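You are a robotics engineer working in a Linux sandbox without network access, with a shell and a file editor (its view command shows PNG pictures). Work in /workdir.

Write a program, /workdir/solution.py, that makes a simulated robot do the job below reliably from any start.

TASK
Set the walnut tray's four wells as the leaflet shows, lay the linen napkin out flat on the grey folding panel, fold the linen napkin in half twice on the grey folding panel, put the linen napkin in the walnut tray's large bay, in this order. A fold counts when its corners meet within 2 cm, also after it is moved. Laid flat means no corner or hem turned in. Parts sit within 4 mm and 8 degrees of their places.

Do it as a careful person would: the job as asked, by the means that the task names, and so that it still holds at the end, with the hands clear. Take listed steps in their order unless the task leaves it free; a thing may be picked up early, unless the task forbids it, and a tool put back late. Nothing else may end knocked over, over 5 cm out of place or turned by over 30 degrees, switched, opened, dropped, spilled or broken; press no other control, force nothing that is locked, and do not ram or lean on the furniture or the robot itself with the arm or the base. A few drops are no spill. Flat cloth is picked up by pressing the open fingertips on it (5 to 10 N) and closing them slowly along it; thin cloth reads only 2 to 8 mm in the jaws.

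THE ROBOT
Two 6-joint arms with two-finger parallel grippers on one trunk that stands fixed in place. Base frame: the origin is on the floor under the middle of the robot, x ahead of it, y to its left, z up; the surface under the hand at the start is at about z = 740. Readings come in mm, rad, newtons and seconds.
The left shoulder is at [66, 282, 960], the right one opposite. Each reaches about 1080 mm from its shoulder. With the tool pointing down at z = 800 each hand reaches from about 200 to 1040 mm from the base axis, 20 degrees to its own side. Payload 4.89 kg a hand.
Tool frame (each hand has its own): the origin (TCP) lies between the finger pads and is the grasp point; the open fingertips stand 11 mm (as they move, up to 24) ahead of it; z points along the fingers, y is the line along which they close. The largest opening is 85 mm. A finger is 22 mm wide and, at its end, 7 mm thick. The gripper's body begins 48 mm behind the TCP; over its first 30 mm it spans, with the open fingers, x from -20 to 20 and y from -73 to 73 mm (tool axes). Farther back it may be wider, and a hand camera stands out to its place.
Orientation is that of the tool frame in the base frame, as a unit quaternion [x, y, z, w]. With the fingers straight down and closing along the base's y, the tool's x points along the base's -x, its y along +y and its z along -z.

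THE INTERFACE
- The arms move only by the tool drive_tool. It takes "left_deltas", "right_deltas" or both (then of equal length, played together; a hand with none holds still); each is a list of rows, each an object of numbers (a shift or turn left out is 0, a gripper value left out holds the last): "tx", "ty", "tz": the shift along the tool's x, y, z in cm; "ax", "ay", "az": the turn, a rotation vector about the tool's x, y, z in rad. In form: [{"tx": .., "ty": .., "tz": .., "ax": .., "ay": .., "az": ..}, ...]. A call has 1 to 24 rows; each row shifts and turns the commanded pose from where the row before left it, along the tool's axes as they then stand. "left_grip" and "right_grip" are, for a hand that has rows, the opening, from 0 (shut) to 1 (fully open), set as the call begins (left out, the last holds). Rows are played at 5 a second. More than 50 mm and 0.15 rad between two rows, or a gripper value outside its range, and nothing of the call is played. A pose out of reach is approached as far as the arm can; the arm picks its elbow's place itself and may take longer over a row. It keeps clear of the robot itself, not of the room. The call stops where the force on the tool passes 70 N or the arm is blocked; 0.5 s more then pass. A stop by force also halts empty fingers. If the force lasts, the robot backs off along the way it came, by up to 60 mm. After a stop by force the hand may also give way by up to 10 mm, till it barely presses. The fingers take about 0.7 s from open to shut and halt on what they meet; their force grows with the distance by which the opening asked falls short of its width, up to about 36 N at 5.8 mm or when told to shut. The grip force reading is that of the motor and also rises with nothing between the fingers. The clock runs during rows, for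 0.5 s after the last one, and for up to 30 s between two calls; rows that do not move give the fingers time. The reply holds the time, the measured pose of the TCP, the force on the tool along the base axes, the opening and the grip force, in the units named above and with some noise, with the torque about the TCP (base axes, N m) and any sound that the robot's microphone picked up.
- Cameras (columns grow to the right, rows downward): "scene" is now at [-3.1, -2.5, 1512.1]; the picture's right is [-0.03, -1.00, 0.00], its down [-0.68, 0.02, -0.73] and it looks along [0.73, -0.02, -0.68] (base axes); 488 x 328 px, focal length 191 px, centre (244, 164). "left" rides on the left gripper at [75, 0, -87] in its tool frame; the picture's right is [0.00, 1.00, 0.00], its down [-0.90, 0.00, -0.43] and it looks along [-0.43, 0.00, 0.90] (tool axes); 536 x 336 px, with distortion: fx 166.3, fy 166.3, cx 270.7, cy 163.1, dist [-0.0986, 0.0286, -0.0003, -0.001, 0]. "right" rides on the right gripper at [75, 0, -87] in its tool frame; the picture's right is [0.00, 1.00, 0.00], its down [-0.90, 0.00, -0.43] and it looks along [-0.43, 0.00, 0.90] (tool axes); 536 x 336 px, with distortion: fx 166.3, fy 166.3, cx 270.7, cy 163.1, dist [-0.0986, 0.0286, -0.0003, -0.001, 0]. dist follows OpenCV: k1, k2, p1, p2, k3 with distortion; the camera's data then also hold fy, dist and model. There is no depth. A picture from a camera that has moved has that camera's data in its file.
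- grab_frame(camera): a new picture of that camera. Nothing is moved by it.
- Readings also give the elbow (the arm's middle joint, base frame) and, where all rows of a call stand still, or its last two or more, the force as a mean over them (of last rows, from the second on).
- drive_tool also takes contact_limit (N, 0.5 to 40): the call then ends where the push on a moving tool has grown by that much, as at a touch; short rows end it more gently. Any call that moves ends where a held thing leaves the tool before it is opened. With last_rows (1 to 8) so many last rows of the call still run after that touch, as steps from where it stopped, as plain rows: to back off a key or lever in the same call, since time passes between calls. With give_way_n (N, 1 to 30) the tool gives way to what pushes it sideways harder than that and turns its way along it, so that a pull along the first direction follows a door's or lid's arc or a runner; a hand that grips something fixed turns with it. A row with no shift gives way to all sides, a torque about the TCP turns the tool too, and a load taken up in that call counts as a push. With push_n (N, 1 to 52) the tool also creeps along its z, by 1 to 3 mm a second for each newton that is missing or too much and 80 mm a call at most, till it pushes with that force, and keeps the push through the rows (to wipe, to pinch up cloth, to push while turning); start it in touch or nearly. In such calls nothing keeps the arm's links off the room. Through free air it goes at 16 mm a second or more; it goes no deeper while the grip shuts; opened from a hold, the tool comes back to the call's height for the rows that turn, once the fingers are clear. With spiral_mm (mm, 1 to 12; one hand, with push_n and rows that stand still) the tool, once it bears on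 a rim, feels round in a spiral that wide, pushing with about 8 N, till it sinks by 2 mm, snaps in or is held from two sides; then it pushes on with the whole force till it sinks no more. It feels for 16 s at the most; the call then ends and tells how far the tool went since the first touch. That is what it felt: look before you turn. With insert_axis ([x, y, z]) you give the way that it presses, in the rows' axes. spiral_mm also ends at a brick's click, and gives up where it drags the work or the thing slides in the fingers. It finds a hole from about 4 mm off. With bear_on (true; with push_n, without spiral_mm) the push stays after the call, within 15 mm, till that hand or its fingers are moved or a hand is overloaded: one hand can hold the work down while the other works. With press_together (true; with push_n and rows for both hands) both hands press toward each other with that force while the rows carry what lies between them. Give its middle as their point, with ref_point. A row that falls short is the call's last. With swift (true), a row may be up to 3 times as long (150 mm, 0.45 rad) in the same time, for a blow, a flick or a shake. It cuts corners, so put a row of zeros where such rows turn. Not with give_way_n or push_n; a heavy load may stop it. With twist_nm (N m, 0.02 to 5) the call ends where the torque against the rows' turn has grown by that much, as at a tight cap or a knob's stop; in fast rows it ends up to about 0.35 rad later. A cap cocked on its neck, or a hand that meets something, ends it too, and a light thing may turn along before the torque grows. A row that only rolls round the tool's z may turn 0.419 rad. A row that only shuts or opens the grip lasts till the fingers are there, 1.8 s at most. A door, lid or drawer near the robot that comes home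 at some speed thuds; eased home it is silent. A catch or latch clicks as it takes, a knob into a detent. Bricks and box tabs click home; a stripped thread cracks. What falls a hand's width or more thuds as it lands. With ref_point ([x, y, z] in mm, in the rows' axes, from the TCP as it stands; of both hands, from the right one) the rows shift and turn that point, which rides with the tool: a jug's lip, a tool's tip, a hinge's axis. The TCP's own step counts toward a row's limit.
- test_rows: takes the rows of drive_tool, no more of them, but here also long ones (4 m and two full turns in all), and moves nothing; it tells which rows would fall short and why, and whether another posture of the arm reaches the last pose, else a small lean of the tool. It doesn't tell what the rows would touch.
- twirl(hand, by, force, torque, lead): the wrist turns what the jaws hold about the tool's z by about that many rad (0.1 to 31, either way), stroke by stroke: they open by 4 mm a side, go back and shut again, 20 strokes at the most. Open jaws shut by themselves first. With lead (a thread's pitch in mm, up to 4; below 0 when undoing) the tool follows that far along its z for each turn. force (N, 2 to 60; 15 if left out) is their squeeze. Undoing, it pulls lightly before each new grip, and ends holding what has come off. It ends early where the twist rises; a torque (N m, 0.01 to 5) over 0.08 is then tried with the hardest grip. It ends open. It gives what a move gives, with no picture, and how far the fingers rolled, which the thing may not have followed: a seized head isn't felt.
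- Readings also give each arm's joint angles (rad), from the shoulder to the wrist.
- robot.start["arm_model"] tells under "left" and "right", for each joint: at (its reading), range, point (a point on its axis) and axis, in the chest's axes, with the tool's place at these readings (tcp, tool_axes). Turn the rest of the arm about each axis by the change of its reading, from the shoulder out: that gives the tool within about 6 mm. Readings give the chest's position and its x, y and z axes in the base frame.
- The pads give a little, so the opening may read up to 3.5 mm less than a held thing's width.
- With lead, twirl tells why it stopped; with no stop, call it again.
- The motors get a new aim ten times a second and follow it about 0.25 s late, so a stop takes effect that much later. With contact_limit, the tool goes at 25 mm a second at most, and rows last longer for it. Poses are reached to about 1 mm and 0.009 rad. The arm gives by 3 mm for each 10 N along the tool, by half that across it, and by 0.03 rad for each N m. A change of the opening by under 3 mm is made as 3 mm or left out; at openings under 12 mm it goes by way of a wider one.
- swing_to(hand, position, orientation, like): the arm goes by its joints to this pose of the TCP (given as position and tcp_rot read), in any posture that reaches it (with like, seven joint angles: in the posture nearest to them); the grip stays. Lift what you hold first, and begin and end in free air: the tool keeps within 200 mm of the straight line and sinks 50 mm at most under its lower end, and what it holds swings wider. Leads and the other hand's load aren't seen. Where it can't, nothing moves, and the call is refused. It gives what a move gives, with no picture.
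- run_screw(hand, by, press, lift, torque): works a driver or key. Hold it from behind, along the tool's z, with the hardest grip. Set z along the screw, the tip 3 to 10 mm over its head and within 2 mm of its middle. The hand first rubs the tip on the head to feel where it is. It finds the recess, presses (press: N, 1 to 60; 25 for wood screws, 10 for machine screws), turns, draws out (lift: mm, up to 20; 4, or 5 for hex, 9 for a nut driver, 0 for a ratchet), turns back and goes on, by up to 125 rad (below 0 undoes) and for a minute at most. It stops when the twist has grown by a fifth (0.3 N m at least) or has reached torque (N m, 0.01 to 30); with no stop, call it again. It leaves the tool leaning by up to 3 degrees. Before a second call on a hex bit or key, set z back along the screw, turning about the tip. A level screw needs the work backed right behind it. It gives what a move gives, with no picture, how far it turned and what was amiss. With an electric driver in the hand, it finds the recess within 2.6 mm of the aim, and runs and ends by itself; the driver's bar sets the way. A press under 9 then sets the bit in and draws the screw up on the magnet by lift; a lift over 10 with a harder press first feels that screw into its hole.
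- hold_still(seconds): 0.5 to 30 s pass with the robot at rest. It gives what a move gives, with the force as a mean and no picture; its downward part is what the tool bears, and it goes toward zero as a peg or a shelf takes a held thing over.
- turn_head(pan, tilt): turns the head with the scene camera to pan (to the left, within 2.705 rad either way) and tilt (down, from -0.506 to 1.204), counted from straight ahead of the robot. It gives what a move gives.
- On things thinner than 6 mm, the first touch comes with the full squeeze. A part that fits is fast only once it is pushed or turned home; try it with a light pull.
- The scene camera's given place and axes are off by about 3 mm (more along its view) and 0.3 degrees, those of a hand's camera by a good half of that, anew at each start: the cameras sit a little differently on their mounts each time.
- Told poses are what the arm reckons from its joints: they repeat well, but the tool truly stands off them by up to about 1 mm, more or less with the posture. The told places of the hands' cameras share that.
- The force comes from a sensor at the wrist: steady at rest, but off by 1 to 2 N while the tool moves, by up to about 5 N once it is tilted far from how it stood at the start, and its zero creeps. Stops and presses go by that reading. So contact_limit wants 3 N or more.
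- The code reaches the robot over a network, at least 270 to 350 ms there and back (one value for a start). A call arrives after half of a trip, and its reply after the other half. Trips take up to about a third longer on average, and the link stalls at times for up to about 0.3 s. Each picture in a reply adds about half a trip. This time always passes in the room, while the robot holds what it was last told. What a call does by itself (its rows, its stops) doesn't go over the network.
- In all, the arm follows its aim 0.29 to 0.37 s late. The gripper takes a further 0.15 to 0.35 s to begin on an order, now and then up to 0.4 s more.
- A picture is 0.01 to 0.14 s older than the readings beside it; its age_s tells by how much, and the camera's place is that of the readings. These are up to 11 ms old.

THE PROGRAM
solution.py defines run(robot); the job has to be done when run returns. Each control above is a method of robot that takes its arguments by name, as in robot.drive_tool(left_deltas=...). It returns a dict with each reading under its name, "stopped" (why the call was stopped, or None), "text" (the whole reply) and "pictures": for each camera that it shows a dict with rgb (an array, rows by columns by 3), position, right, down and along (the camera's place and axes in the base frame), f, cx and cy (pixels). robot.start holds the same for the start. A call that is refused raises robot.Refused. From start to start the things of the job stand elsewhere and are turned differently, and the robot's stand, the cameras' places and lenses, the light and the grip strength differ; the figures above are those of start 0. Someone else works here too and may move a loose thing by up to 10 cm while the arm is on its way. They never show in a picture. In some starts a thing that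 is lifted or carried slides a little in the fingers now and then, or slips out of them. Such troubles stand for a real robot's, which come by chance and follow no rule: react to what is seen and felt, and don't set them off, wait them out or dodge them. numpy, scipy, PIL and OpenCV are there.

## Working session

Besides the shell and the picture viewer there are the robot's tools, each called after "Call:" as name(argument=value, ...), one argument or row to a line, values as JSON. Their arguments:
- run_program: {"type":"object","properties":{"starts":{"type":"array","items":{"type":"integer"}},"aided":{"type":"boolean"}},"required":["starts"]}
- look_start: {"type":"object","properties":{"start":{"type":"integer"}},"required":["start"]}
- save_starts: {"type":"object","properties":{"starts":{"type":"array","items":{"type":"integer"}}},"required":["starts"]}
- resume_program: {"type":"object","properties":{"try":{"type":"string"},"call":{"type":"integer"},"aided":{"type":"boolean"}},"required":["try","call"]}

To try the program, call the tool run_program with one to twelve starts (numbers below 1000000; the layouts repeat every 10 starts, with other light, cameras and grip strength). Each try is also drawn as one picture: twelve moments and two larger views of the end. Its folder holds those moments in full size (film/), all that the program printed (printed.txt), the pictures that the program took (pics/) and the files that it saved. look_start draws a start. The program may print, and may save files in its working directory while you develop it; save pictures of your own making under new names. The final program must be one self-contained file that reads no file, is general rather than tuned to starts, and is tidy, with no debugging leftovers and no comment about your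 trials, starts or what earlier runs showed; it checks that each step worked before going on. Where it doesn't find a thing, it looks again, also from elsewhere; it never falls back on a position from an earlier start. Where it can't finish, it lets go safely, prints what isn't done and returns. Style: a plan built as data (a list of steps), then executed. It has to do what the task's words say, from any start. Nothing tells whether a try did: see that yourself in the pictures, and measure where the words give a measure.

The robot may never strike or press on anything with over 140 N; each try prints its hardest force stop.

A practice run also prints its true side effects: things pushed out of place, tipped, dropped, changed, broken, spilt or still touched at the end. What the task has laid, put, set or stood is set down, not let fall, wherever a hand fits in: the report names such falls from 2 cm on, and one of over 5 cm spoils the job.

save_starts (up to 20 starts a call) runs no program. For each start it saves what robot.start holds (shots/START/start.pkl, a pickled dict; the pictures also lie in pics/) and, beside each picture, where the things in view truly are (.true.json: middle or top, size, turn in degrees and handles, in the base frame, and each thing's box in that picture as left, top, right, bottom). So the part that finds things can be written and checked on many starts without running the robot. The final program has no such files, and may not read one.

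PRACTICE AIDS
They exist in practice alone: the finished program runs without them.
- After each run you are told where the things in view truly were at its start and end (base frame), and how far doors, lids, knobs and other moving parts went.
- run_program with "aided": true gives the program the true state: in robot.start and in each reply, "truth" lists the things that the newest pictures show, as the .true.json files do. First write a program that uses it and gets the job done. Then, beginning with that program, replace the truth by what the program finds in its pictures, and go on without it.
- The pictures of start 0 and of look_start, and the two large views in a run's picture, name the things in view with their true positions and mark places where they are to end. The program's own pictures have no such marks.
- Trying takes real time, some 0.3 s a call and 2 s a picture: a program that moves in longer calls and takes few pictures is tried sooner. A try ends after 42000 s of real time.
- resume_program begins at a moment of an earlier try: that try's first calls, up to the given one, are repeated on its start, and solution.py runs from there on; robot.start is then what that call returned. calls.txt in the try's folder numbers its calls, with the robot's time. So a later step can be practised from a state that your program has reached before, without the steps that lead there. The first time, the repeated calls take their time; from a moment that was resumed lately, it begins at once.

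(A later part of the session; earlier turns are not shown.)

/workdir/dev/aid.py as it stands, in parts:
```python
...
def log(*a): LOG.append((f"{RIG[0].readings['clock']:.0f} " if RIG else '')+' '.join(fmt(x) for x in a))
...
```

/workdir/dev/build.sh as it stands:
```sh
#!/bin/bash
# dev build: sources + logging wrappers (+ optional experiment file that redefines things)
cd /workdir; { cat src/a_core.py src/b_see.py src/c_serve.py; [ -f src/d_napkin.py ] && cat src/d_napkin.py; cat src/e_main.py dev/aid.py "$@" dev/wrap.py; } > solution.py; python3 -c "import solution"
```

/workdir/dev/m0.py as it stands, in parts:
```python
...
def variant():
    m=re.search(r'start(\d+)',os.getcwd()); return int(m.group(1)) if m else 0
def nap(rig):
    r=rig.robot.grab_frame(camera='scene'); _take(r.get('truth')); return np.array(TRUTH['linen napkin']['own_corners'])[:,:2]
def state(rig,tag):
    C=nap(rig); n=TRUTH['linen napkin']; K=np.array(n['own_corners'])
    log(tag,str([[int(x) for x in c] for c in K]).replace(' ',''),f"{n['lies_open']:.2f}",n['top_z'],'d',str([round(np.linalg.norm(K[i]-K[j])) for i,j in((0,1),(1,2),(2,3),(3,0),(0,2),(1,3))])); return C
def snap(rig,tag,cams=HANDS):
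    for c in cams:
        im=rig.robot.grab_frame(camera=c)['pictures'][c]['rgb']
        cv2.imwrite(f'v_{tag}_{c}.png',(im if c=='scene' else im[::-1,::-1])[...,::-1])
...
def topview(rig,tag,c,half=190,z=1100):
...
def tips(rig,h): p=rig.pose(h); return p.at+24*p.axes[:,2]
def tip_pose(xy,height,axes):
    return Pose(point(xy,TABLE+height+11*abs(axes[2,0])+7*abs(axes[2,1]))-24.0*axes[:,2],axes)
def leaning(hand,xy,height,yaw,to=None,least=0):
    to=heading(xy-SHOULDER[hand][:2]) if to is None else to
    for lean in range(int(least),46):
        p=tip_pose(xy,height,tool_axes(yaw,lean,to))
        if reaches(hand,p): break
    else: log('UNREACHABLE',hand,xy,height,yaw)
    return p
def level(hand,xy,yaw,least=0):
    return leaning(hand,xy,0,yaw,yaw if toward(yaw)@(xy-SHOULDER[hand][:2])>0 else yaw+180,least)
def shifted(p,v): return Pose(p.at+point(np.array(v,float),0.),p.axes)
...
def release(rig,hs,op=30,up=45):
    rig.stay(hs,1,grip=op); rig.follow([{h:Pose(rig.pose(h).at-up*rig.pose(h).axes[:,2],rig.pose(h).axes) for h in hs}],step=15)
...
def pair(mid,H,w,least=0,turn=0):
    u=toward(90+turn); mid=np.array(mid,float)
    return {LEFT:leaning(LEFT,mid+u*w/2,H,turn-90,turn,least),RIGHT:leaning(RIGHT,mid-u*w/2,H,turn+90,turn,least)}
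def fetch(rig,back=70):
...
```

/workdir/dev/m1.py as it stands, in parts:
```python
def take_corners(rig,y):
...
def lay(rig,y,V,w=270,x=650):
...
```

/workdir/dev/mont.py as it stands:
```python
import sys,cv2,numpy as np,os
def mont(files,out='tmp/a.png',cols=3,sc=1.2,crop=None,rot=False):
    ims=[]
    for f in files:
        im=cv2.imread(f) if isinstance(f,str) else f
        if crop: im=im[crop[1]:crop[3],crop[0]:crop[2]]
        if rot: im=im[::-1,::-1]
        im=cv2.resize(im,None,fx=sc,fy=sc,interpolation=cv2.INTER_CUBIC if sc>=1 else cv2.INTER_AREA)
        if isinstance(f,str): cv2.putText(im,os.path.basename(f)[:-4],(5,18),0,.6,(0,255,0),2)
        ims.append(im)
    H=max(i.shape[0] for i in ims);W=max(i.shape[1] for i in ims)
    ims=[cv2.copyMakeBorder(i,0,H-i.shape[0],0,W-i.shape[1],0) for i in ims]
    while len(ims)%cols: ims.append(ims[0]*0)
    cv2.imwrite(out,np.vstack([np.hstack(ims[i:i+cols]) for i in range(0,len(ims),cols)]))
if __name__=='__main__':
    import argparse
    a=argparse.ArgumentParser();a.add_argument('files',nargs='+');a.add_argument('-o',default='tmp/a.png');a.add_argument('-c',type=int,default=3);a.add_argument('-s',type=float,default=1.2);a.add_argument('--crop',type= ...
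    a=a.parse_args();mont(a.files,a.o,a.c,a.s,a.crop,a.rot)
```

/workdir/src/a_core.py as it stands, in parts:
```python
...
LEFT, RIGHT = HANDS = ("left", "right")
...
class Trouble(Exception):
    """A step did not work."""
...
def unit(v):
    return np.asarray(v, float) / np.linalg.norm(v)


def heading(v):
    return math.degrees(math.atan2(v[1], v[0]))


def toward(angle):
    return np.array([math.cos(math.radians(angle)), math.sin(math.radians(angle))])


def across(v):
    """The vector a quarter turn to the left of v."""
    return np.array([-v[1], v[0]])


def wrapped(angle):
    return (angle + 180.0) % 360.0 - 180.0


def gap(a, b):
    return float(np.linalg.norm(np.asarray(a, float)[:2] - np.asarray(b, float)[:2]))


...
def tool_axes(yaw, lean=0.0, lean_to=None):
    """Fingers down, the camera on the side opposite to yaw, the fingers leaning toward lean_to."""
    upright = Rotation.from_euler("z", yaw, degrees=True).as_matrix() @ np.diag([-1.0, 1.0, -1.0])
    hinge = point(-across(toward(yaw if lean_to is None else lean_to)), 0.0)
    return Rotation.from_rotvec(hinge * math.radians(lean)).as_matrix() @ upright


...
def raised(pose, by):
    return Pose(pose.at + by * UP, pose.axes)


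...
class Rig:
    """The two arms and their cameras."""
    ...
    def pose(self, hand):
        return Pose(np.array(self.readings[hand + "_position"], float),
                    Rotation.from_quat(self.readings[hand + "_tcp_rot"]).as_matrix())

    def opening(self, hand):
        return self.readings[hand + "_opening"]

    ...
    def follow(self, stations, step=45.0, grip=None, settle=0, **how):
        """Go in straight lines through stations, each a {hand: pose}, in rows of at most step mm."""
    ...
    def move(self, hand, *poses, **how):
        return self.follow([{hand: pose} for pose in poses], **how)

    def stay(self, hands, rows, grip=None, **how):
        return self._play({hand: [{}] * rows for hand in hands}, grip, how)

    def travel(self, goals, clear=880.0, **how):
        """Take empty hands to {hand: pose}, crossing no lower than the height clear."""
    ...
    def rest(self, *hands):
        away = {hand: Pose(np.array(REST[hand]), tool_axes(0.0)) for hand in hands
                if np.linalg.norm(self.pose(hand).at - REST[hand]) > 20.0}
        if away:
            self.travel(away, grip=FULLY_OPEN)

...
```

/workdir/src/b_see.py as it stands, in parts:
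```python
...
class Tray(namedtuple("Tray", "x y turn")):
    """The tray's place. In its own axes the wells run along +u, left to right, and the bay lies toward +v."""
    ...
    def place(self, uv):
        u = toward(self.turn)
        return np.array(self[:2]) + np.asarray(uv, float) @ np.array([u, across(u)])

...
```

Call:
run_program(
  starts=[160,170,180,190,164,174,184,194],
  aided=true,
)

```text
start 160: the program ran to its end; ended at 100 s after 48 calls; force stops 0; side effects: linen napkin is still touched; picture: runs/026_start160/film.png
truly, at the start (base frame, mm): walnut tray middle [814.0, -429.0, 748.0], turned 92.0 degrees; espresso tumbler middle [742.0, 311.0, 773.0], turned -92.0 degrees; mousse glass middle [641.0, 291.0, 771.0], turned -137.0 degrees; fluted cake middle [738.0, 148.0, 765.0], turned -48.0 degrees; pistachio macaron middle [805.0, 165.0, 756.0], turned -179.0 degrees; raspberry macaron middle [764.0, 431.0, 751.0], turned -95.0 degrees; linen napkin middle [1008.0, 349.0, 749.0], its own corners [[986.0, 214.0, 741.0], [872.0, 244.0, 742.0], [1000.0, 499.0, 777.0], [1082.0, 463.0, 741.0]], 45% lying open; grey folding panel top [830.0, -100.0, 740.0], turned 0.0 degrees; walnut tray's large bay top [776.0, -431.0, 747.0], turned 92.0 degrees; slate platter middle [730.0, 215.0, 742.0], turned -90.0 degrees
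truly, at the end (base frame, mm): walnut tray middle [814.0, -429.0, 748.0], turned 92.0 degrees; fluted cake middle [738.0, 148.0, 765.0], turned -48.0 degrees; pistachio macaron middle [805.0, 165.0, 756.0], turned -179.0 degrees; linen napkin middle [779.0, -83.0, 742.0], its own corners [[927.0, -234.0, 744.0], [647.0, -238.0, 743.0], [642.0, 75.0, 741.0], [903.0, 72.0, 741.0]], 86% lying open; grey folding panel top [830.0, -100.0, 740.0], turned 0.0 degrees; walnut tray's large bay top [776.0, -431.0, 747.0], turned 92.0 degrees; slate platter middle [730.0, 215.0, 742.0], turned -90.0 degrees; leaflet middle [1143.0, -233.0, 873.0], turned -97.0 degrees

  File "solution.py", line 1167, in run
    try: _run(robot)
         ~~~~^^^^^^^
  File "solution.py", line 1153, in run
    fold1(rig,nap(rig),36,0); Q=topview(rig,'b4',(760,y))
    ~~~~~^^^^^^^^^^^^^^^^^^^
  File "solution.py", line 1076, in fold1
    if not pinch(rig,{LEFT:level(LEFT,L-13*u,t-90),RIGHT:level(RIGHT,R+13*u,t+90)},op): raise Trouble('pinch')
                                                                                        ^^^^^^^^^^^^^^^^^^^^^^
<run_path>.Trouble: pinch

start 170: the program ran to its end; ended at 207 s after 114 calls; force stops 0; side effects: none; picture: runs/026_start170/film.png
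truly, at the start (base frame, mm): walnut tray middle [814.0, -429.0, 748.0], turned 92.0 degrees; espresso tumbler middle [742.0, 311.0, 773.0], turned -92.0 degrees; mousse glass middle [641.0, 291.0, 771.0], turned -137.0 degrees; fluted cake middle [738.0, 148.0, 765.0], turned -48.0 degrees; pistachio macaron middle [805.0, 165.0, 756.0], turned -179.0 degrees; raspberry macaron middle [764.0, 431.0, 751.0], turned -95.0 degrees; linen napkin middle [1008.0, 349.0, 749.0], its own corners [[986.0, 214.0, 741.0], [872.0, 244.0, 742.0], [1000.0, 499.0, 777.0], [1082.0, 463.0, 741.0]], 45% lying open; grey folding panel top [830.0, -100.0, 740.0], turned 0.0 degrees; walnut tray's large bay top [776.0, -431.0, 747.0], turned 92.0 degrees; slate platter middle [730.0, 215.0, 742.0], turned -90.0 degrees
truly, at the end (base frame, mm): walnut tray middle [814.0, -429.0, 748.0], turned 92.0 degrees; espresso tumbler middle [742.0, 311.0, 773.0], turned -92.0 degrees; mousse glass middle [641.0, 291.0, 771.0], turned -137.0 degrees; fluted cake middle [738.0, 148.0, 765.0], turned -48.0 degrees; pistachio macaron middle [805.0, 165.0, 756.0], turned -179.0 degrees; raspberry macaron middle [764.0, 431.0, 751.0], turned -95.0 degrees; linen napkin middle [776.0, -439.0, 751.0], its own corners [[840.0, -359.0, 748.0], [828.0, -357.0, 748.0], [860.0, -361.0, 755.0], [850.0, -369.0, 749.0]], 27% lying open; grey folding panel top [830.0, -100.0, 740.0], turned 0.0 degrees; walnut tray's large bay top [776.0, -431.0, 747.0], turned 92.0 degrees; slate platter middle [730.0, 215.0, 742.0], turned -90.0 degrees; leaflet middle [1143.0, -233.0, 873.0], turned -97.0 degrees

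start 180: the program ran to its end; ended at 215 s after 110 calls; force stops 0; side effects: none; picture: runs/026_start180/film.png
truly, at the start (base frame, mm): walnut tray middle [814.0, -429.0, 748.0], turned 92.0 degrees; espresso tumbler middle [742.0, 311.0, 773.0], turned -92.0 degrees; mousse glass middle [641.0, 291.0, 771.0], turned -137.0 degrees; fluted cake middle [738.0, 148.0, 765.0], turned -48.0 degrees; pistachio macaron middle [805.0, 165.0, 756.0], turned -179.0 degrees; raspberry macaron middle [764.0, 431.0, 751.0], turned -95.0 degrees; linen napkin middle [1008.0, 349.0, 749.0], its own corners [[986.0, 214.0, 741.0], [872.0, 244.0, 742.0], [1000.0, 499.0, 777.0], [1082.0, 463.0, 741.0]], 45% lying open; grey folding panel top [830.0, -100.0, 740.0], turned 0.0 degrees; walnut tray's large bay top [776.0, -431.0, 747.0], turned 92.0 degrees; slate platter middle [730.0, 215.0, 742.0], turned -90.0 degrees
truly, at the end (base frame, mm): walnut tray middle [814.0, -429.0, 748.0], turned 92.0 degrees; espresso tumbler middle [742.0, 311.0, 773.0], turned -92.0 degrees; mousse glass middle [641.0, 291.0, 771.0], turned -137.0 degrees; fluted cake middle [738.0, 148.0, 765.0], turned -48.0 degrees; pistachio macaron middle [805.0, 165.0, 756.0], turned -179.0 degrees; raspberry macaron middle [764.0, 431.0, 751.0], turned -95.0 degrees; linen napkin middle [768.0, -393.0, 756.0], its own corners [[849.0, -350.0, 748.0], [767.0, -266.0, 741.0], [736.0, -257.0, 746.0], [822.0, -360.0, 765.0]], 30% lying open; grey folding panel top [830.0, -100.0, 740.0], turned 0.0 degrees; walnut tray's large bay top [776.0, -431.0, 747.0], turned 92.0 degrees; slate platter middle [730.0, 215.0, 742.0], turned -90.0 degrees; leaflet middle [1143.0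, -233.0, 873.0], turned -97.0 degrees

start 190: the program ran to its end; ended at 194 s after 104 calls; force stops 0; side effects: none; picture: runs/026_start190/film.png
truly, at the start (base frame, mm): walnut tray middle [814.0, -429.0, 748.0], turned 92.0 degrees; espresso tumbler middle [742.0, 311.0, 773.0], turned -92.0 degrees; mousse glass middle [641.0, 291.0, 771.0], turned -137.0 degrees; fluted cake middle [738.0, 148.0, 765.0], turned -48.0 degrees; pistachio macaron middle [805.0, 165.0, 756.0], turned -179.0 degrees; raspberry macaron middle [764.0, 431.0, 751.0], turned -95.0 degrees; linen napkin middle [1008.0, 349.0, 749.0], its own corners [[986.0, 214.0, 741.0], [872.0, 244.0, 742.0], [1000.0, 499.0, 777.0], [1082.0, 463.0, 741.0]], 45% lying open; grey folding panel top [830.0, -100.0, 740.0], turned 0.0 degrees; walnut tray's large bay top [776.0, -431.0, 747.0], turned 92.0 degrees; slate platter middle [730.0, 215.0, 742.0], turned -90.0 degrees
truly, at the end (base frame, mm): walnut tray middle [814.0, -429.0, 748.0], turned 92.0 degrees; espresso tumbler middle [742.0, 311.0, 773.0], turned -92.0 degrees; mousse glass middle [641.0, 291.0, 771.0], turned -137.0 degrees; fluted cake middle [738.0, 148.0, 765.0], turned -48.0 degrees; pistachio macaron middle [805.0, 165.0, 756.0], turned -179.0 degrees; raspberry macaron middle [764.0, 431.0, 751.0], turned -95.0 degrees; linen napkin middle [772.0, -438.0, 751.0], its own corners [[849.0, -362.0, 748.0], [839.0, -380.0, 749.0], [830.0, -348.0, 756.0], [847.0, -367.0, 748.0]], 27% lying open; grey folding panel top [830.0, -100.0, 740.0], turned 0.0 degrees; walnut tray's large bay top [776.0, -431.0, 747.0], turned 92.0 degrees; slate platter middle [730.0, 215.0, 742.0], turned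 -90.0 degrees; leaflet middle [1143.0, -233.0, 873.0], turned -97.0 degrees

start 164: the program ran to its end; ended at 165 s after 72 calls; force stops 0; side effects: linen napkin is still touched; picture: runs/026_start164/film.png
truly, at the start (base frame, mm): walnut tray middle [831.0, -428.0, 748.0], turned 103.0 degrees; espresso tumbler middle [789.0, 310.0, 773.0], turned 23.0 degrees; mousse glass middle [645.0, 137.0, 771.0], turned 39.0 degrees; fluted cake middle [797.0, 220.0, 765.0], turned 148.0 degrees; pistachio macaron middle [643.0, 223.0, 756.0], turned 111.0 degrees; raspberry macaron middle [724.0, 409.0, 751.0], turned 125.0 degrees; linen napkin middle [983.0, 324.0, 749.0], its own corners [[999.0, 182.0, 741.0], [868.0, 201.0, 742.0], [905.0, 474.0, 741.0], [1053.0, 450.0, 741.0]], 48% lying open; grey folding panel top [830.0, -100.0, 740.0], turned 0.0 degrees; walnut tray's large bay top [794.0, -437.0, 747.0], turned 103.0 degrees; slate platter middle [716.0, 220.0, 742.0], turned -95.0 degrees
truly, at the end (base frame, mm): walnut tray middle [831.0, -428.0, 748.0], turned 103.0 degrees; mousse glass middle [645.0, 137.0, 771.0], turned 39.0 degrees; fluted cake middle [797.0, 220.0, 765.0], turned 148.0 degrees; linen napkin middle [762.0, -79.0, 743.0], its own corners [[841.0, -219.0, 750.0], [793.0, -210.0, 741.0], [827.0, 78.0, 755.0], [826.0, 54.0, 747.0]], 46% lying open; grey folding panel top [830.0, -100.0, 740.0], turned 0.0 degrees; slate platter middle [716.0, 220.0, 742.0], turned -95.0 degrees; leaflet middle [1145.0, -243.0, 873.0], turned -85.0 degrees
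Traceback (most recent call last):
  File "solution.py", line 1167, in run
    try: _run(robot)
         ~~~~^^^^^^^
  File "solution.py", line 1154, in run
    fold2(rig,Q,[18,25][V%2],V//2%2); Q=topview(rig,'c4',(760,y-25),130,1000)
    ~~~~~^^^^^^^^^^^^^^^^^^^^^^^^^^^
  File "solution.py", line 1131, in fold2
    if not ok: raise Trouble('pinch')
               ^^^^^^^^^^^^^^^^^^^^^^
<run_path>.Trouble: pinch

start 174: the program ran to its end; ended at 224 s after 114 calls; force stops 0; side effects: none; picture: runs/026_start174/film.png
truly, at the start (base frame, mm): walnut tray middle [831.0, -428.0, 748.0], turned 103.0 degrees; espresso tumbler middle [789.0, 310.0, 773.0], turned 23.0 degrees; mousse glass middle [645.0, 137.0, 771.0], turned 39.0 degrees; fluted cake middle [797.0, 220.0, 765.0], turned 148.0 degrees; pistachio macaron middle [643.0, 223.0, 756.0], turned 111.0 degrees; raspberry macaron middle [724.0, 409.0, 751.0], turned 125.0 degrees; linen napkin middle [983.0, 324.0, 749.0], its own corners [[999.0, 182.0, 741.0], [868.0, 201.0, 742.0], [905.0, 474.0, 741.0], [1053.0, 450.0, 741.0]], 48% lying open; grey folding panel top [830.0, -100.0, 740.0], turned 0.0 degrees; walnut tray's large bay top [794.0, -437.0, 747.0], turned 103.0 degrees; slate platter middle [716.0, 220.0, 742.0], turned -95.0 degrees
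truly, at the end (base frame, mm): walnut tray middle [831.0, -428.0, 748.0], turned 103.0 degrees; espresso tumbler middle [789.0, 310.0, 773.0], turned 23.0 degrees; mousse glass middle [645.0, 137.0, 771.0], turned 39.0 degrees; fluted cake middle [797.0, 220.0, 765.0], turned 148.0 degrees; pistachio macaron middle [643.0, 223.0, 756.0], turned 111.0 degrees; raspberry macaron middle [724.0, 409.0, 751.0], turned 125.0 degrees; linen napkin middle [788.0, -437.0, 753.0], its own corners [[858.0, -355.0, 748.0], [829.0, -343.0, 748.0], [835.0, -343.0, 763.0], [849.0, -359.0, 760.0]], 27% lying open; grey folding panel top [830.0, -100.0, 740.0], turned 0.0 degrees; walnut tray's large bay top [794.0, -437.0, 747.0], turned 103.0 degrees; slate platter middle [716.0, 220.0, 742.0], turned -95.0 degrees; leaflet middle [1145.0, -243.0, 873.0], turned -85.0 degrees

start 184: the program ran to its end; ended at 215 s after 110 calls; force stops 0; side effects: none; picture: runs/026_start184/film.png
truly, at the start (base frame, mm): walnut tray middle [831.0, -428.0, 748.0], turned 103.0 degrees; espresso tumbler middle [789.0, 310.0, 773.0], turned 23.0 degrees; mousse glass middle [645.0, 137.0, 771.0], turned 39.0 degrees; fluted cake middle [797.0, 220.0, 765.0], turned 148.0 degrees; pistachio macaron middle [643.0, 223.0, 756.0], turned 111.0 degrees; raspberry macaron middle [724.0, 409.0, 751.0], turned 125.0 degrees; linen napkin middle [983.0, 324.0, 749.0], its own corners [[999.0, 182.0, 741.0], [868.0, 201.0, 742.0], [905.0, 474.0, 741.0], [1053.0, 450.0, 741.0]], 48% lying open; grey folding panel top [830.0, -100.0, 740.0], turned 0.0 degrees; walnut tray's large bay top [794.0, -437.0, 747.0], turned 103.0 degrees; slate platter middle [716.0,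 220.0, 742.0], turned -95.0 degrees
truly, at the end (base frame, mm): walnut tray middle [831.0, -428.0, 748.0], turned 103.0 degrees; espresso tumbler middle [789.0, 310.0, 773.0], turned 23.0 degrees; mousse glass middle [645.0, 137.0, 771.0], turned 39.0 degrees; fluted cake middle [797.0, 220.0, 765.0], turned 148.0 degrees; pistachio macaron middle [643.0, 223.0, 756.0], turned 111.0 degrees; raspberry macaron middle [724.0, 409.0, 751.0], turned 125.0 degrees; linen napkin middle [780.0, -406.0, 756.0], its own corners [[872.0, -344.0, 748.0], [755.0, -279.0, 741.0], [695.0, -295.0, 756.0], [809.0, -363.0, 751.0]], 30% lying open; grey folding panel top [830.0, -100.0, 740.0], turned 0.0 degrees; walnut tray's large bay top [794.0, -437.0, 747.0], turned 103.0 degrees; slate platter middle [716.0, 220.0, 742.0], turned -95.0 degrees; leaflet middle [1145.0, -243.0, 873.0], turned -85.0 degrees

start 194: the program ran to its end; ended at 198 s after 103 calls; force stops 0; side effects: none; picture: runs/026_start194/film.png
truly, at the start (base frame, mm): walnut tray middle [831.0, -428.0, 748.0], turned 103.0 degrees; espresso tumbler middle [789.0, 310.0, 773.0], turned 23.0 degrees; mousse glass middle [645.0, 137.0, 771.0], turned 39.0 degrees; fluted cake middle [797.0, 220.0, 765.0], turned 148.0 degrees; pistachio macaron middle [643.0, 223.0, 756.0], turned 111.0 degrees; raspberry macaron middle [724.0, 409.0, 751.0], turned 125.0 degrees; linen napkin middle [983.0, 324.0, 749.0], its own corners [[999.0, 182.0, 741.0], [868.0, 201.0, 742.0], [905.0, 474.0, 741.0], [1053.0, 450.0, 741.0]], 48% lying open; grey folding panel top [830.0, -100.0, 740.0], turned 0.0 degrees; walnut tray's large bay top [794.0, -437.0, 747.0], turned 103.0 degrees
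truly, at the end (base frame, mm): walnut tray middle [831.0, -428.0, 748.0], turned 103.0 degrees; espresso tumbler middle [789.0, 310.0, 773.0], turned 23.0 degrees; mousse glass middle [645.0, 137.0, 771.0], turned 39.0 degrees; fluted cake middle [797.0, 220.0, 765.0], turned 148.0 degrees; pistachio macaron middle [643.0, 223.0, 756.0], turned 111.0 degrees; raspberry macaron middle [724.0, 409.0, 751.0], turned 125.0 degrees; linen napkin middle [781.0, -442.0, 752.0], its own corners [[855.0, -353.0, 748.0], [779.0, -333.0, 748.0], [791.0, -332.0, 755.0], [827.0, -365.0, 752.0]], 29% lying open; grey folding panel top [830.0, -100.0, 740.0], turned 0.0 degrees; walnut tray's large bay top [794.0, -437.0, 747.0], turned 103.0 degrees; slate platter middle [716.0, 220.0, 742.0], turned -95.0 degrees; leaflet middle [1145.0, -243.0, 873.0], turned -85.0 degrees
```

```bash
cd /workdir && cat > dev/lg.sh <<'E'
#!/bin/bash
# lg.sh run pattern starts...
r=$1; p=$2; shift 2
for s in "$@"; do echo == $s; grep -v 'pic#\|pinch ->\|quad\| start \|UNREACH' /workdir/runs/${r}_start$s/log.txt | sed 's/ moved.*//' | grep -E "$p" | cut -c1-130; done
E
chmod +x dev/lg.sh; dev/lg.sh 026 . 170 180 174 194; dev/lg.sh 026 'hang|a3|b4|c4|pinch' 160 164 190 | head -40
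python3 dev/mont.py $(for t in a3 b4 c4 d4; do for s in 170 180 190 174 184 194; do echo runs/026_start$s/v_${t}_top.png; done; done) -c 6 -s 0.75
```

```text
== 170
13 press 0.9 dragged (-0.4 1.6 0.1) (0.2 1.6 7.7)
15 slid [[983,97,741],[886,-37,741],[826,271,741],[990,350,741]] 0.67 769.0 d [165, 314, 182, 253, 234, 401]
30 pinch (1.6) dz (0.1)
33 pulled [[960,-109,741],[879,-235,748],[803,64,741],[971,143,741]] 0.65 767.0 d [150, 309, 186, 252, 234, 389]
43 pinch (1.9) dz (-0.3)
43 w0 280.5 11.7
50 hang [[892,-240,794],[900,-224,1083],[899,73,1083],[888,61,796]] 0.11 1093.0 d [290, 297, 287, 301, 426, 405]
53 w280 [[894,-240,795],[899,-230,1083],[900,78,1082],[893,61,795]] 0.09 1093.0 d [288, 308, 288, 301, 428, 409]
53 (-0.3 -0.7 -0.3) 1.9 1.6
56 w286 [[894,-239,795],[899,-232,1083],[900,80,1082],[894,60,794]] 0.07 1093.0 d [288, 312, 289, 299, 429, 411]
56 (-0.3 -0.8 -0.6) 1.9 1.6
58 w274 [[896,-241,795],[899,-227,1083],[899,75,1083],[891,60,795]] 0.10 1093.0 d [288, 302, 289, 301, 428, 407]
58 (-0.2 -0.2 -0.3) 1.9 1.6
62 hang [[1002,-239,760],[1009,-225,1049],[1011,72,1048],[1015,63,765]] 0.11 1057.0 d [289, 297, 283, 302, 424, 405]
82 a3 [[936,-243,744],[635,-234,741],[632,75,741],[936,65,741]] 0.96 751.0 d [301, 309, 304, 308, 440, 424]
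97 pinch (6.8 1.9) dz (-0.2 0.3)
104 hang [[908,-242,741],[907,-234,744],[912,80,744],[916,67,747]] 0.10 895.0 d [9, 314, 14, 309, 322, 301]
122 b4 [[838,-238,747],[836,-231,745],[825,84,749],[827,71,749]] 0.49 760.0 d [8, 315, 13, 309, 322, 302]
136 pinch (5.2) dz (0.3)
147 pinch (10.3) dz (-0.2)
154 hang [[827,34,741],[809,34,741],[839,48,741],[830,64,749]] 0.07 906.0 d [18, 33, 20, 31, 18, 37]
154 10.3 2.4
161 down [[847,-52,741],[830,-38,741],[856,-34,748],[848,-38,744]] 0.25 769.0 d [22, 27, 10, 14, 21, 18]
172 c4 [[847,-52,741],[830,-38,741],[856,-34,748],[848,-37,744]] 0.27 758.0 d [22, 27, 9, 15, 21, 18]
183 pinch (6.0) dz (-2.5)
183 pinched [[849,-63,741],[832,-49,741],[859,-45,748],[850,-51,744]] 0.25 774.0 d [22, 28, 12, 12, 22, 18]
187 hang [[836,-134,750],[823,-131,743],[854,-117,747],[843,-124,759]] 0.07 908.0 d [15, 34, 18, 15, 25, 27]
206 d4 [[840,-359,748],[828,-357,748],[860,-361,755],[850,-369,749]] 0.27 768.0 d [12, 33, 14, 14, 21, 25]
== 180
14 press 0.8 dragged (1.2 1.1 0.4) (-0.1 1.7 6.8)
16 slid [[987,106,741],[892,-36,741],[826,272,741],[984,356,741]] 0.68 769.0 d [171, 315, 179, 250, 231, 403]
33 pinch (1.7) dz (0.3)
36 pulled [[961,-102,741],[880,-234,750],[799,60,741],[964,144,741]] 0.65 770.0 d [155, 305, 185, 246, 229, 387]
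51 pinch (2.4) dz (-0.2)
51 w0 276.5 12.9
58 hang [[883,-246,800],[898,-226,1085],[900,74,1082],[892,55,794]] 0.12 1093.0 d [286, 300, 289, 301, 427, 405]
62 tilt40 [[901,-166,769],[899,-225,1045],[900,74,1122],[937,99,840]] 0.08 1133.0 d [282, 309, 286, 277, 427, 385]
65 tilt0 [[890,-247,799],[899,-225,1085],[899,74,1083],[890,55,794]] 0.11 1094.0 d [287, 299, 290, 302, 429, 404]
69 hang [[997,-246,766],[1008,-225,1052],[1010,73,1049],[1006,56,761]] 0.11 1059.0 d [287, 298, 289, 302, 427, 405]
90 a3 [[938,-241,744],[633,-234,745],[628,74,741],[934,65,741]] 0.97 754.0 d [305, 308, 306, 306, 442, 424]
106 pinch (2.4 4.8) dz (0.0 0.0)
113 hang [[921,-240,750],[872,-222,743],[906,86,744],[944,63,754]] 0.14 894.0 d [53, 310, 46, 304, 326, 294]
131 b4 [[825,-238,750],[799,-222,741],[832,84,756],[828,66,742]] 0.49 759.0 d [32, 308, 23, 304, 322, 289]
146 pinch (2.0 2.7) dz (0.2 -0.1)
153 hang [[831,10,748],[812,41,754],[832,35,741],[826,73,755]] 0.09 900.0 d [37, 25, 41, 64, 26, 35]
153 2.7 2.0
160 down [[831,-42,741],[840,-46,741],[825,-16,755],[823,-36,749]] 0.25 766.0 d [10, 36, 21, 13, 30, 21]
172 c4 [[831,-40,741],[840,-45,741],[828,-14,750],[824,-34,747]] 0.27 763.0 d [10, 34, 21, 11, 28, 20]
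190 pinch (9.9) dz (-1.1)
190 pinched [[831,-28,741],[840,-32,741],[827,-1,752],[824,-23,747]] 0.25 764.0 d [10, 35, 23, 10, 29, 19]
194 hang [[827,-109,750],[818,-90,745],[808,-64,755],[800,-77,762]] 0.11 912.0 d [22, 30, 17, 44, 49, 28]
213 d4 [[849,-350,748],[767,-266,741],[736,-257,746],[822,-360,765]] 0.30 779.0 d [118, 33, 136, 33, 146, 112]
== 174
14 press 0.2 dragged (-0.5 1.8 -0.5) (-0.2 1.1 6.4)
16 slid [[986,103,741],[886,-28,742],[824,275,741],[986,356,741]] 0.66 767.0 d [165, 309, 181, 253, 236, 397]
33 pinch (1.6) dz (0.0)
36 pulled [[952,-79,741],[879,-235,748],[777,54,741],[932,148,741]] 0.65 767.0 d [172, 307, 181, 228, 220, 387]
47 pinch (1.6) dz (-0.9)
47 w0 277.6 17.3
55 hang [[898,-243,798],[899,-225,1083],[900,75,1083],[890,59,796]] 0.10 1094.0 d [286, 300, 288, 302, 427, 404]
58 w280 [[900,-244,799],[899,-229,1083],[899,78,1083],[893,59,796]] 0.09 1094.0 d [284, 307, 288, 303, 429, 407]
58 (0.3 -1.0 -0.5) 1.6 1.6
61 w286 [[899,-242,799],[899,-232,1083],[899,81,1084],[892,58,797]] 0.07 1095.0 d [284, 313, 288, 300, 431, 407]
61 (0.5 -1.2 -0.7) 1.6 1.6
64 w274 [[901,-243,798],[900,-226,1083],[899,75,1083],[888,57,797]] 0.10 1094.0 d [286, 301, 287, 300, 427, 403]
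64 (0.2 -0.3 -0.6) 1.6 1.6
68 hang [[1017,-243,766],[1009,-225,1050],[1010,73,1050],[1018,60,767]] 0.11 1059.0 d [285, 298, 283, 303, 425, 402]
90 a3 [[936,-245,747],[642,-224,742],[633,72,741],[933,62,741]] 0.90 763.0 d [295, 296, 300, 307, 439, 408]
103 pinch (1.6 1.6) dz (-0.6 0.2)
110 hang [[900,-244,741],[900,-236,747],[920,76,745],[919,60,744]] 0.11 895.0 d [10, 313, 16, 305, 321, 297]
128 b4 [[837,-245,753],[835,-238,748],[832,76,753],[835,62,752]] 0.50 753.0 d [9, 314, 14, 307, 321, 300]
144 pinch (2.1) dz (0.5)
160 pinch (2.9) dz (-1.1)
168 hang [[833,-5,746],[821,-1,741],[804,74,744],[813,66,746]] 0.09 906.0 d [14, 77, 12, 74, 84, 68]
168 2.3 2.1
175 down [[852,-57,741],[824,-37,741],[831,-26,755],[841,-46,751]] 0.25 768.0 d [34, 19, 23, 18, 40, 22]
188 c4 [[852,-57,741],[824,-37,741],[831,-26,755],[842,-46,751]] 0.27 763.0 d [34, 19, 23, 18, 40, 22]
199 pinch (2.1) dz (-2.2)
199 pinched [[853,-65,741],[824,-46,741],[833,-39,754],[844,-63,750]] 0.25 766.0 d [35, 17, 27, 13, 35, 28]
204 hang [[847,-141,756],[826,-145,741],[827,-98,744],[836,-108,761]] 0.09 913.0 d [26, 47, 22, 35, 49, 43]
223 d4 [[858,-355,748],[829,-343,748],[835,-343,763],[849,-359,760]] 0.27 770.0 d [31, 16, 21, 16, 30, 28]
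== 194
15 press 0.7 dragged (0.3 0.8 0.2) (-1.4 1.5 7.8)
16 slid [[988,102,741],[887,-29,742],[824,274,741],[987,355,741]] 0.66 767.0 d [165, 309, 182, 253, 238, 397]
33 pinch (1.5) dz (0.3)
36 pulled [[952,-80,741],[878,-235,747],[776,53,741],[931,147,741]] 0.65 766.0 d [172, 306, 181, 228, 221, 386]
46 pinch (2.1) dz (-0.5)
46 w0 278.2 17.3
54 hang [[896,-243,797],[899,-225,1082],[900,73,1083],[891,58,798]] 0.10 1093.0 d [286, 298, 286, 301, 426, 401]
58 hang [[1006,-242,764],[1009,-224,1051],[1010,72,1049],[1021,62,768]] 0.11 1059.0 d [288, 296, 281, 304, 424, 403]
78 a3 [[936,-240,747],[636,-233,743],[633,76,741],[934,66,741]] 0.97 753.0 d [300, 309, 301, 306, 438, 422]
94 pinch (2.1 2.1) dz (-0.1 0.3)
101 hang [[905,-242,741],[903,-236,745],[911,77,744],[910,62,746]] 0.12 894.0 d [7, 313, 15, 304, 319, 298]
118 b4 [[838,-244,751],[836,-238,748],[837,77,748],[838,66,749]] 0.49 753.0 d [7, 315, 11, 310, 321, 304]
134 pinch (3.3 2.7) dz (0.4 -0.6)
141 hang [[845,3,743],[770,-28,749],[795,50,741],[827,38,746]] 0.12 898.0 d [81, 82, 35, 39, 69, 87]
141 2.7 2.4
148 down [[837,-46,741],[754,-83,740],[780,-4,746],[825,-38,741]] 0.28 767.0 d [91, 83, 57, 14, 71, 84]
159 c4 [[838,-46,741],[754,-83,740],[781,-3,746],[826,-38,741]] 0.29 767.0 d [92, 85, 57, 14, 72, 85]
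175 pinch (6.9) dz (-2.0)
175 pinched [[838,-51,741],[753,-87,740],[784,-10,745],[828,-48,741]] 0.27 775.0 d [92, 83, 58, 10, 68, 85]
179 hang [[838,-114,749],[752,-155,748],[779,-79,747],[810,-113,756]] 0.10 913.0 d [95, 81, 47, 29, 69, 72]
197 d4 [[855,-353,748],[779,-333,748],[791,-332,755],[827,-365,752]] 0.29 779.0 d [79, 14, 49, 31, 68, 58]
== 160
31 pinch (1.5) dz (-0.2)
44 pinch (2.1) dz (0.3)
52 hang [[883,-247,800],[899,-224,1085],[899,73,1082],[897,54,794]] 0.12 1093.0 d [286, 297, 289, 301, 427, 402]
52 hang8 [[888,-248,800],[899,-224,1085],[899,73,1082],[895,54,794]] 0.12 1093.0 d [286, 297, 289, 302, 427, 402]
65 hang [[992,-244,767],[1009,-225,1052],[1011,72,1049],[1015,58,765]] 0.13 1059.0 d [286, 297, 284, 303, 424, 403]
85 a3 [[935,-246,744],[633,-234,744],[635,74,741],[936,61,741]] 0.96 753.0 d [302, 308, 301, 307, 439, 423]
100 pinch (0.0 2.5) dz (0.5 0.0)
== 164
37 pinch (2.0) dz (-1.6)
56 pinch (3.2) dz (-0.4)
64 hang [[896,-242,798],[899,-225,1087],[900,75,1081],[887,59,795]] 0.10 1095.0 d [290, 300, 287, 301, 425, 408]
64 hang8 [[899,-242,798],[899,-225,1087],[900,75,1081],[891,59,795]] 0.10 1095.0 d [289, 300, 287, 301, 425, 407]
78 hang [[1009,-239,764],[1008,-226,1054],[1010,75,1049],[1018,65,767]] 0.11 1061.0 d [290, 301, 282, 304, 424, 409]
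99 a3 [[936,-245,747],[635,-235,744],[636,75,741],[936,63,741]] 0.96 754.0 d [301, 310, 300, 308, 439, 424]
115 pinch (1.6 3.2) dz (0.0 -0.9)
122 hang [[921,-243,749],[883,-234,741],[903,78,746],[931,64,757]] 0.14 893.0 d [40, 313, 33, 307, 322, 302]
140 b4 [[827,-237,749],[787,-219,741],[819,83,756],[813,68,743]] 0.48 761.0 d [45, 304, 21, 305, 320, 288]
155 pinch (2.0) dz (-0.7)
165 pinch (0.0) dz (69.8)
== 190
33 pinch (1.5) dz (0.2)
47 pinch (2.0) dz (-0.4)
54 hang [[891,-242,796],[900,-224,1084],[899,73,1083],[890,58,796]] 0.10 1093.0 d [289, 297, 288, 300, 426, 403]
58 hang [[1006,-240,762],[1009,-224,1050],[1009,73,1049],[1017,62,765]] 0.11 1058.0 d [288, 297, 284, 302, 425, 404]
79 a3 [[937,-241,744],[642,-233,741],[631,74,741],[924,56,741]] 0.95 752.0 d [295, 307, 294, 297, 439, 404]
94 pinch (1.5 2.0) dz (0.0 0.4)
101 hang [[912,-244,741],[911,-229,745],[917,85,758],[905,52,752]] 0.10 893.0 d [16, 314, 36, 296, 329, 281]
119 b4 [[838,-246,741],[833,-230,741],[822,85,748],[839,51,741]] 0.52 755.0 d [17, 315, 39, 297, 331, 281]
135 pinch (3.5 2.8) dz (0.5 -0.3)
138 hang [[848,-142,741],[835,-121,742],[822,-15,747],[838,-51,741]] 0.20 878.0 d [25, 107, 40, 92, 130, 70]
159 c4 [[847,-49,741],[834,-57,742],[821,-21,749],[835,-48,741]] 0.27 764.0 d [15, 39, 31, 12, 39, 9]
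170 pinch (3.2) dz (-2.1)
170 pinched [[850,-58,741],[837,-65,742],[824,-32,749],[839,-57,741]] 0.25 768.0 d [15, 36, 30, 11, 38, 8]
175 hang [[836,-155,753],[831,-129,770],[822,-108,741],[832,-124,766]] 0.07 913.0 d [31, 37, 31, 34, 50, 6]
```

View /workdir/tmp/a.png

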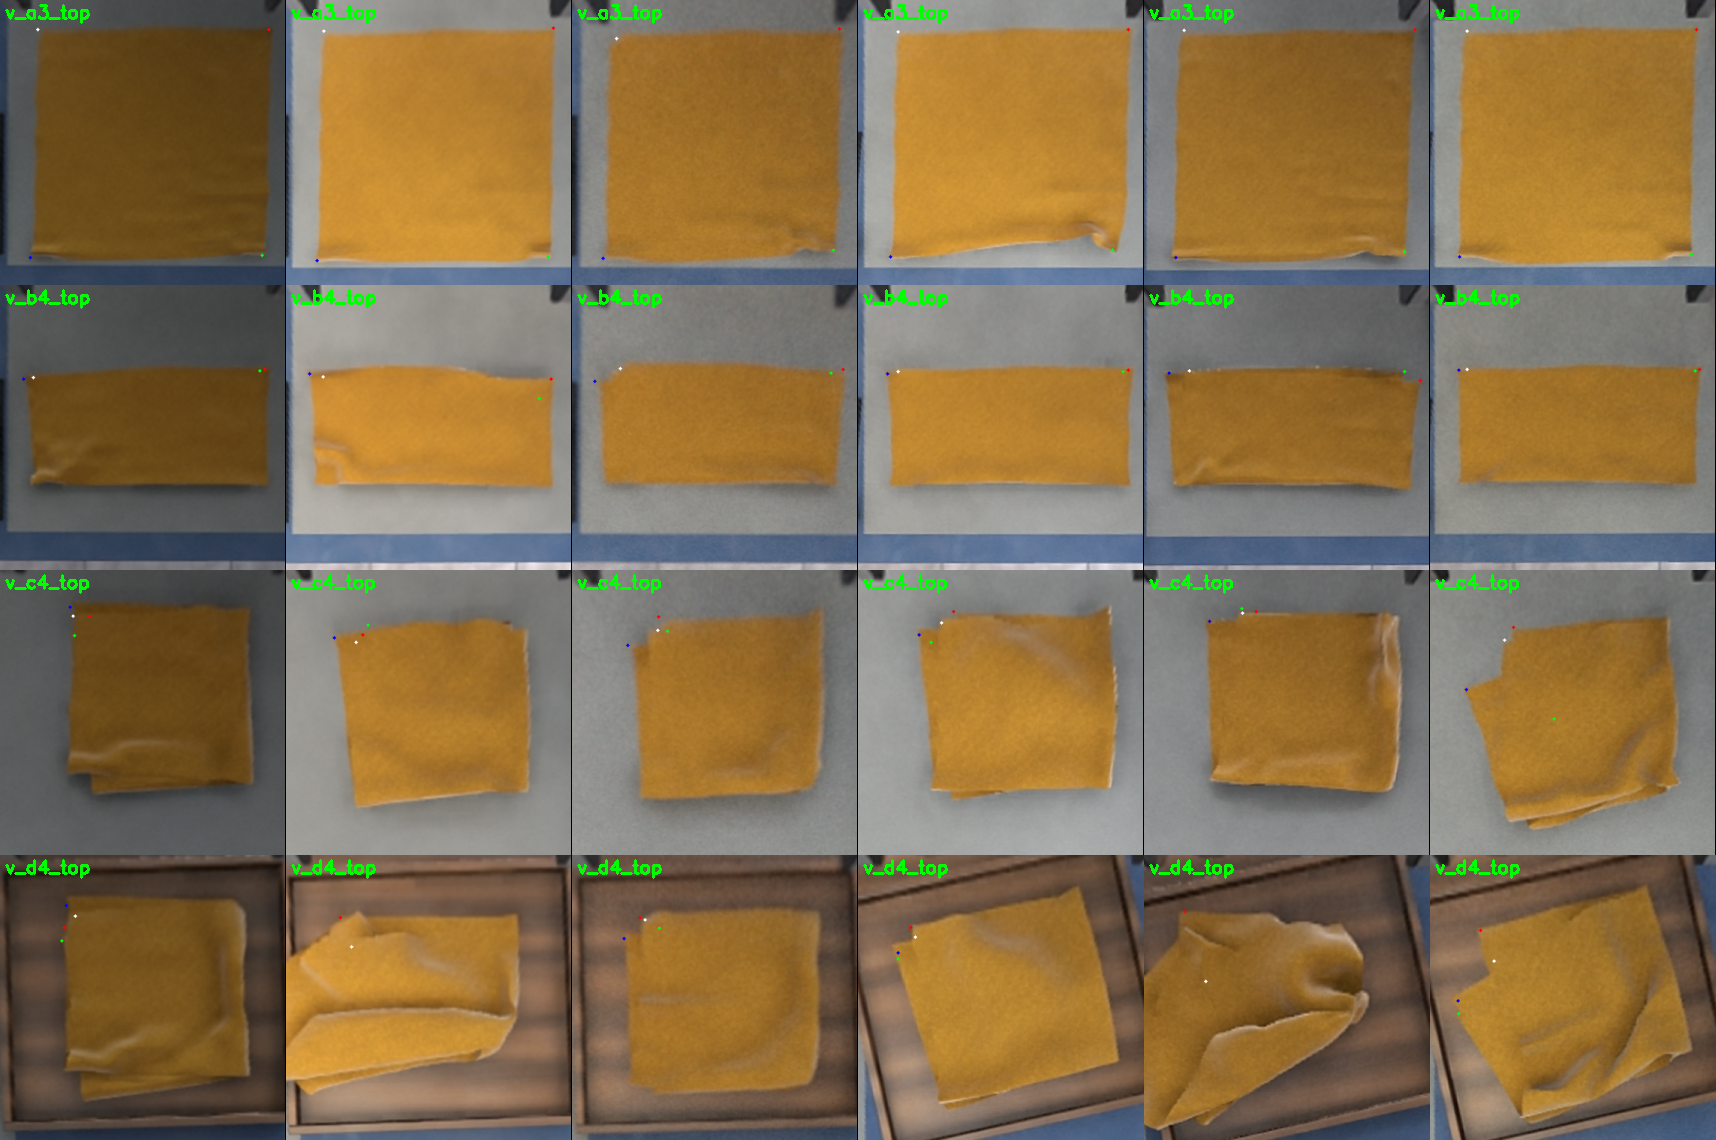

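```bash
cd /workdir
cat > dev/m2.py <<'E'

def pinch(rig,poses,op=36,F=7,slow=0,tag=None):
    hs=list(poses)
    rig.travel({h:raised(p,35) for h,p in poses.items()},grip=op,clear=830)
    rig.follow([{h:raised(p,5) for h,p in poses.items()}],step=20)
    if tag: K0=nap(rig)
    rig.stay(hs,6,push_n=F); z=[rig.pose(h).at[2]-poses[h].at[2] for h in hs]
    if slow:
        for o in np.arange(op-slow,11,-slow): rig.stay(hs,1,grip=o,push_n=F)
    rig.stay(hs,3,grip=0,push_n=F); rig.stay(hs,1)
    log('pinch',op,F,slow,[rig.opening(h) for h in hs],'dz',z,[rig.pose(h).at[2]-poses[h].at[2] for h in hs],*(['drawn',str((nap(rig)-K0).astype(int).tolist()).replace(' ',''),TRUTH['linen napkin']['top_z']] if tag else []))
    return all(.7<rig.opening(h)<14 for h in hs)
def fold1(rig,C,op,F,slow):
    D,A,B,Cc=C; dl,dr=unit(B-Cc),unit(A-D); L,R=Cc+153*dl,D+153*dr; u=unit(L-R); t=heading(u)-90
    if not pinch(rig,{LEFT:level(LEFT,L-14*u,t-90),RIGHT:level(RIGHT,R+14*u,t+90)},op,F,slow,1): raise Trouble('pinch')
    snap(rig,'b0'); m=(L+R)/2; w=gap(L,R)-28; y=m[1]; h=153-(op-20)/2
    rig.follow([pair(m,25,w,turn=t),pair(m,h+22,w,turn=t),pair((940,y),h+22,w)],step=18,settle=6); snap(rig,'b1',[LEFT]); state(rig,'hang'); log(rig.opening(LEFT),rig.opening(RIGHT))
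    rig.follow([pair((a,y),H,w) for a,H in((925,h+10),(815,h-26),(765,h-75),(715,20),(695,4))],step=14)
    release(rig,HANDS,30)
def fold2(rig,Q,op,F,slow,lean=24):
    far=(Q[0]+Q[3])/2; near=(Q[1]+Q[2])/2; out=unit(far-near); t=heading(out); v=across(out)
    P={LEFT:leaning(LEFT,near+24*out,0,t,t,lean),RIGHT:level(RIGHT,far-16*out,t)}
    if not pinch(rig,P,op,F,slow,1): raise Trouble('pinch')
    snap(rig,'c0'); P={h:rig.pose(h) for h in HANDS}; h=155-(op-20)/2
    at=lambda s,H:{k:raised(shifted(p,s*v),H) for k,p in P.items()}
    rig.follow([at(0,25),at(0,h+28),at(140,h+28)],step=18,settle=6); snap(rig,'c1'); state(rig,'hang'); log(rig.opening(LEFT),rig.opening(RIGHT))
    rig.follow([at(s,H) for s,H in((125,h+14),(20,h-26),(-30,h-75),(-75,20),(-95,8))],step=14)
    release(rig,HANDS,24)
def transfer(rig,Q,op,F,slow):
    t=TRUTH['walnut tray']; tray=Tray(*t['centre'][:2],t['yaw']); bay=tray.place(Tray.BAY_MIDDLE); rig.rest(LEFT)
    u=unit(Q[0]-Q[1]); out=-across(u); yaw=heading(u); mid=(Q[0]+Q[1])/2
    if not pinch(rig,{RIGHT:raised(tip_pose(mid-(op/2-5)*out,0,tool_axes(yaw,heading((op,3.5)),heading(-out))),3)},op,F,slow,1): return
    snap(rig,'d0',[RIGHT]); m=tips(rig,RIGHT)[:2]
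    go=wrapped(min((tray.turn+90*k for k in range(4)),key=lambda a:abs(wrapped(a+90)))); d=toward(go); y1=go+90
    P=lambda xy,H,yaw: leaning(RIGHT,np.array(xy),H,yaw)
    rig.move(RIGHT,P(m,15,yaw),P(m-15*out,80,yaw),P(m-50*out,180,yaw),step=18,settle=3); snap(rig,'d1',[RIGHT]); state(rig,'hang'); log(rig.opening(RIGHT))
    rig.move(RIGHT,P(bay-160*d,180,y1),step=25,settle=4)
    rig.move(RIGHT,*[P(bay+u*d,H+7,y1) for u,H in((-140,150),(-45,110),(0,66),(42,22),(68,7))],step=14); release(rig,[RIGHT],30)
    topview(rig,'d4',bay,130,1000)
def run(robot):
    rig=Rig(robot); y=TRUTH['grey folding panel']['top'][1]+25; V=variant()//10; L=variant()%10==4
    fetch(rig,35); take_corners(rig,y); lay(rig,y,9); topview(rig,'a3',(785,y)); slow=[0,6][V//2%2]
    fold1(rig,nap(rig),[44,56][V%2],[7,13][L],slow); Q=topview(rig,'b4',(760,y))
    fold2(rig,Q,[52,66][V%2],[15,23][L],slow); Q=topview(rig,'c4',(760,y-25),130,1000)
    transfer(rig,Q,[44,56][V%2],20,slow)
E
dev/build.sh dev/m0.py dev/m1.py dev/m2.py && python3 dev/mock.py 0 4 2>&1 | cut -c1-200
```

```text
0 calls 81 t 206   !!reach call 21 right [884. 235. 830.] [812.  29.]   !!reach call 22 right [884. 235. 785.] [814.  29.]   !!reach call 23 right [884. 235. 770.] [816.  29.]   !!reach call 24 right 
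4 calls 81 t 203   !!reach call 21 right [882. 196. 830.] [816.  52.]   !!reach call 22 right [882. 196. 785.] [817.  52.]   !!reach call 23 right [882. 196. 770.] [818.  52.]   !!reach call 24 right 
```

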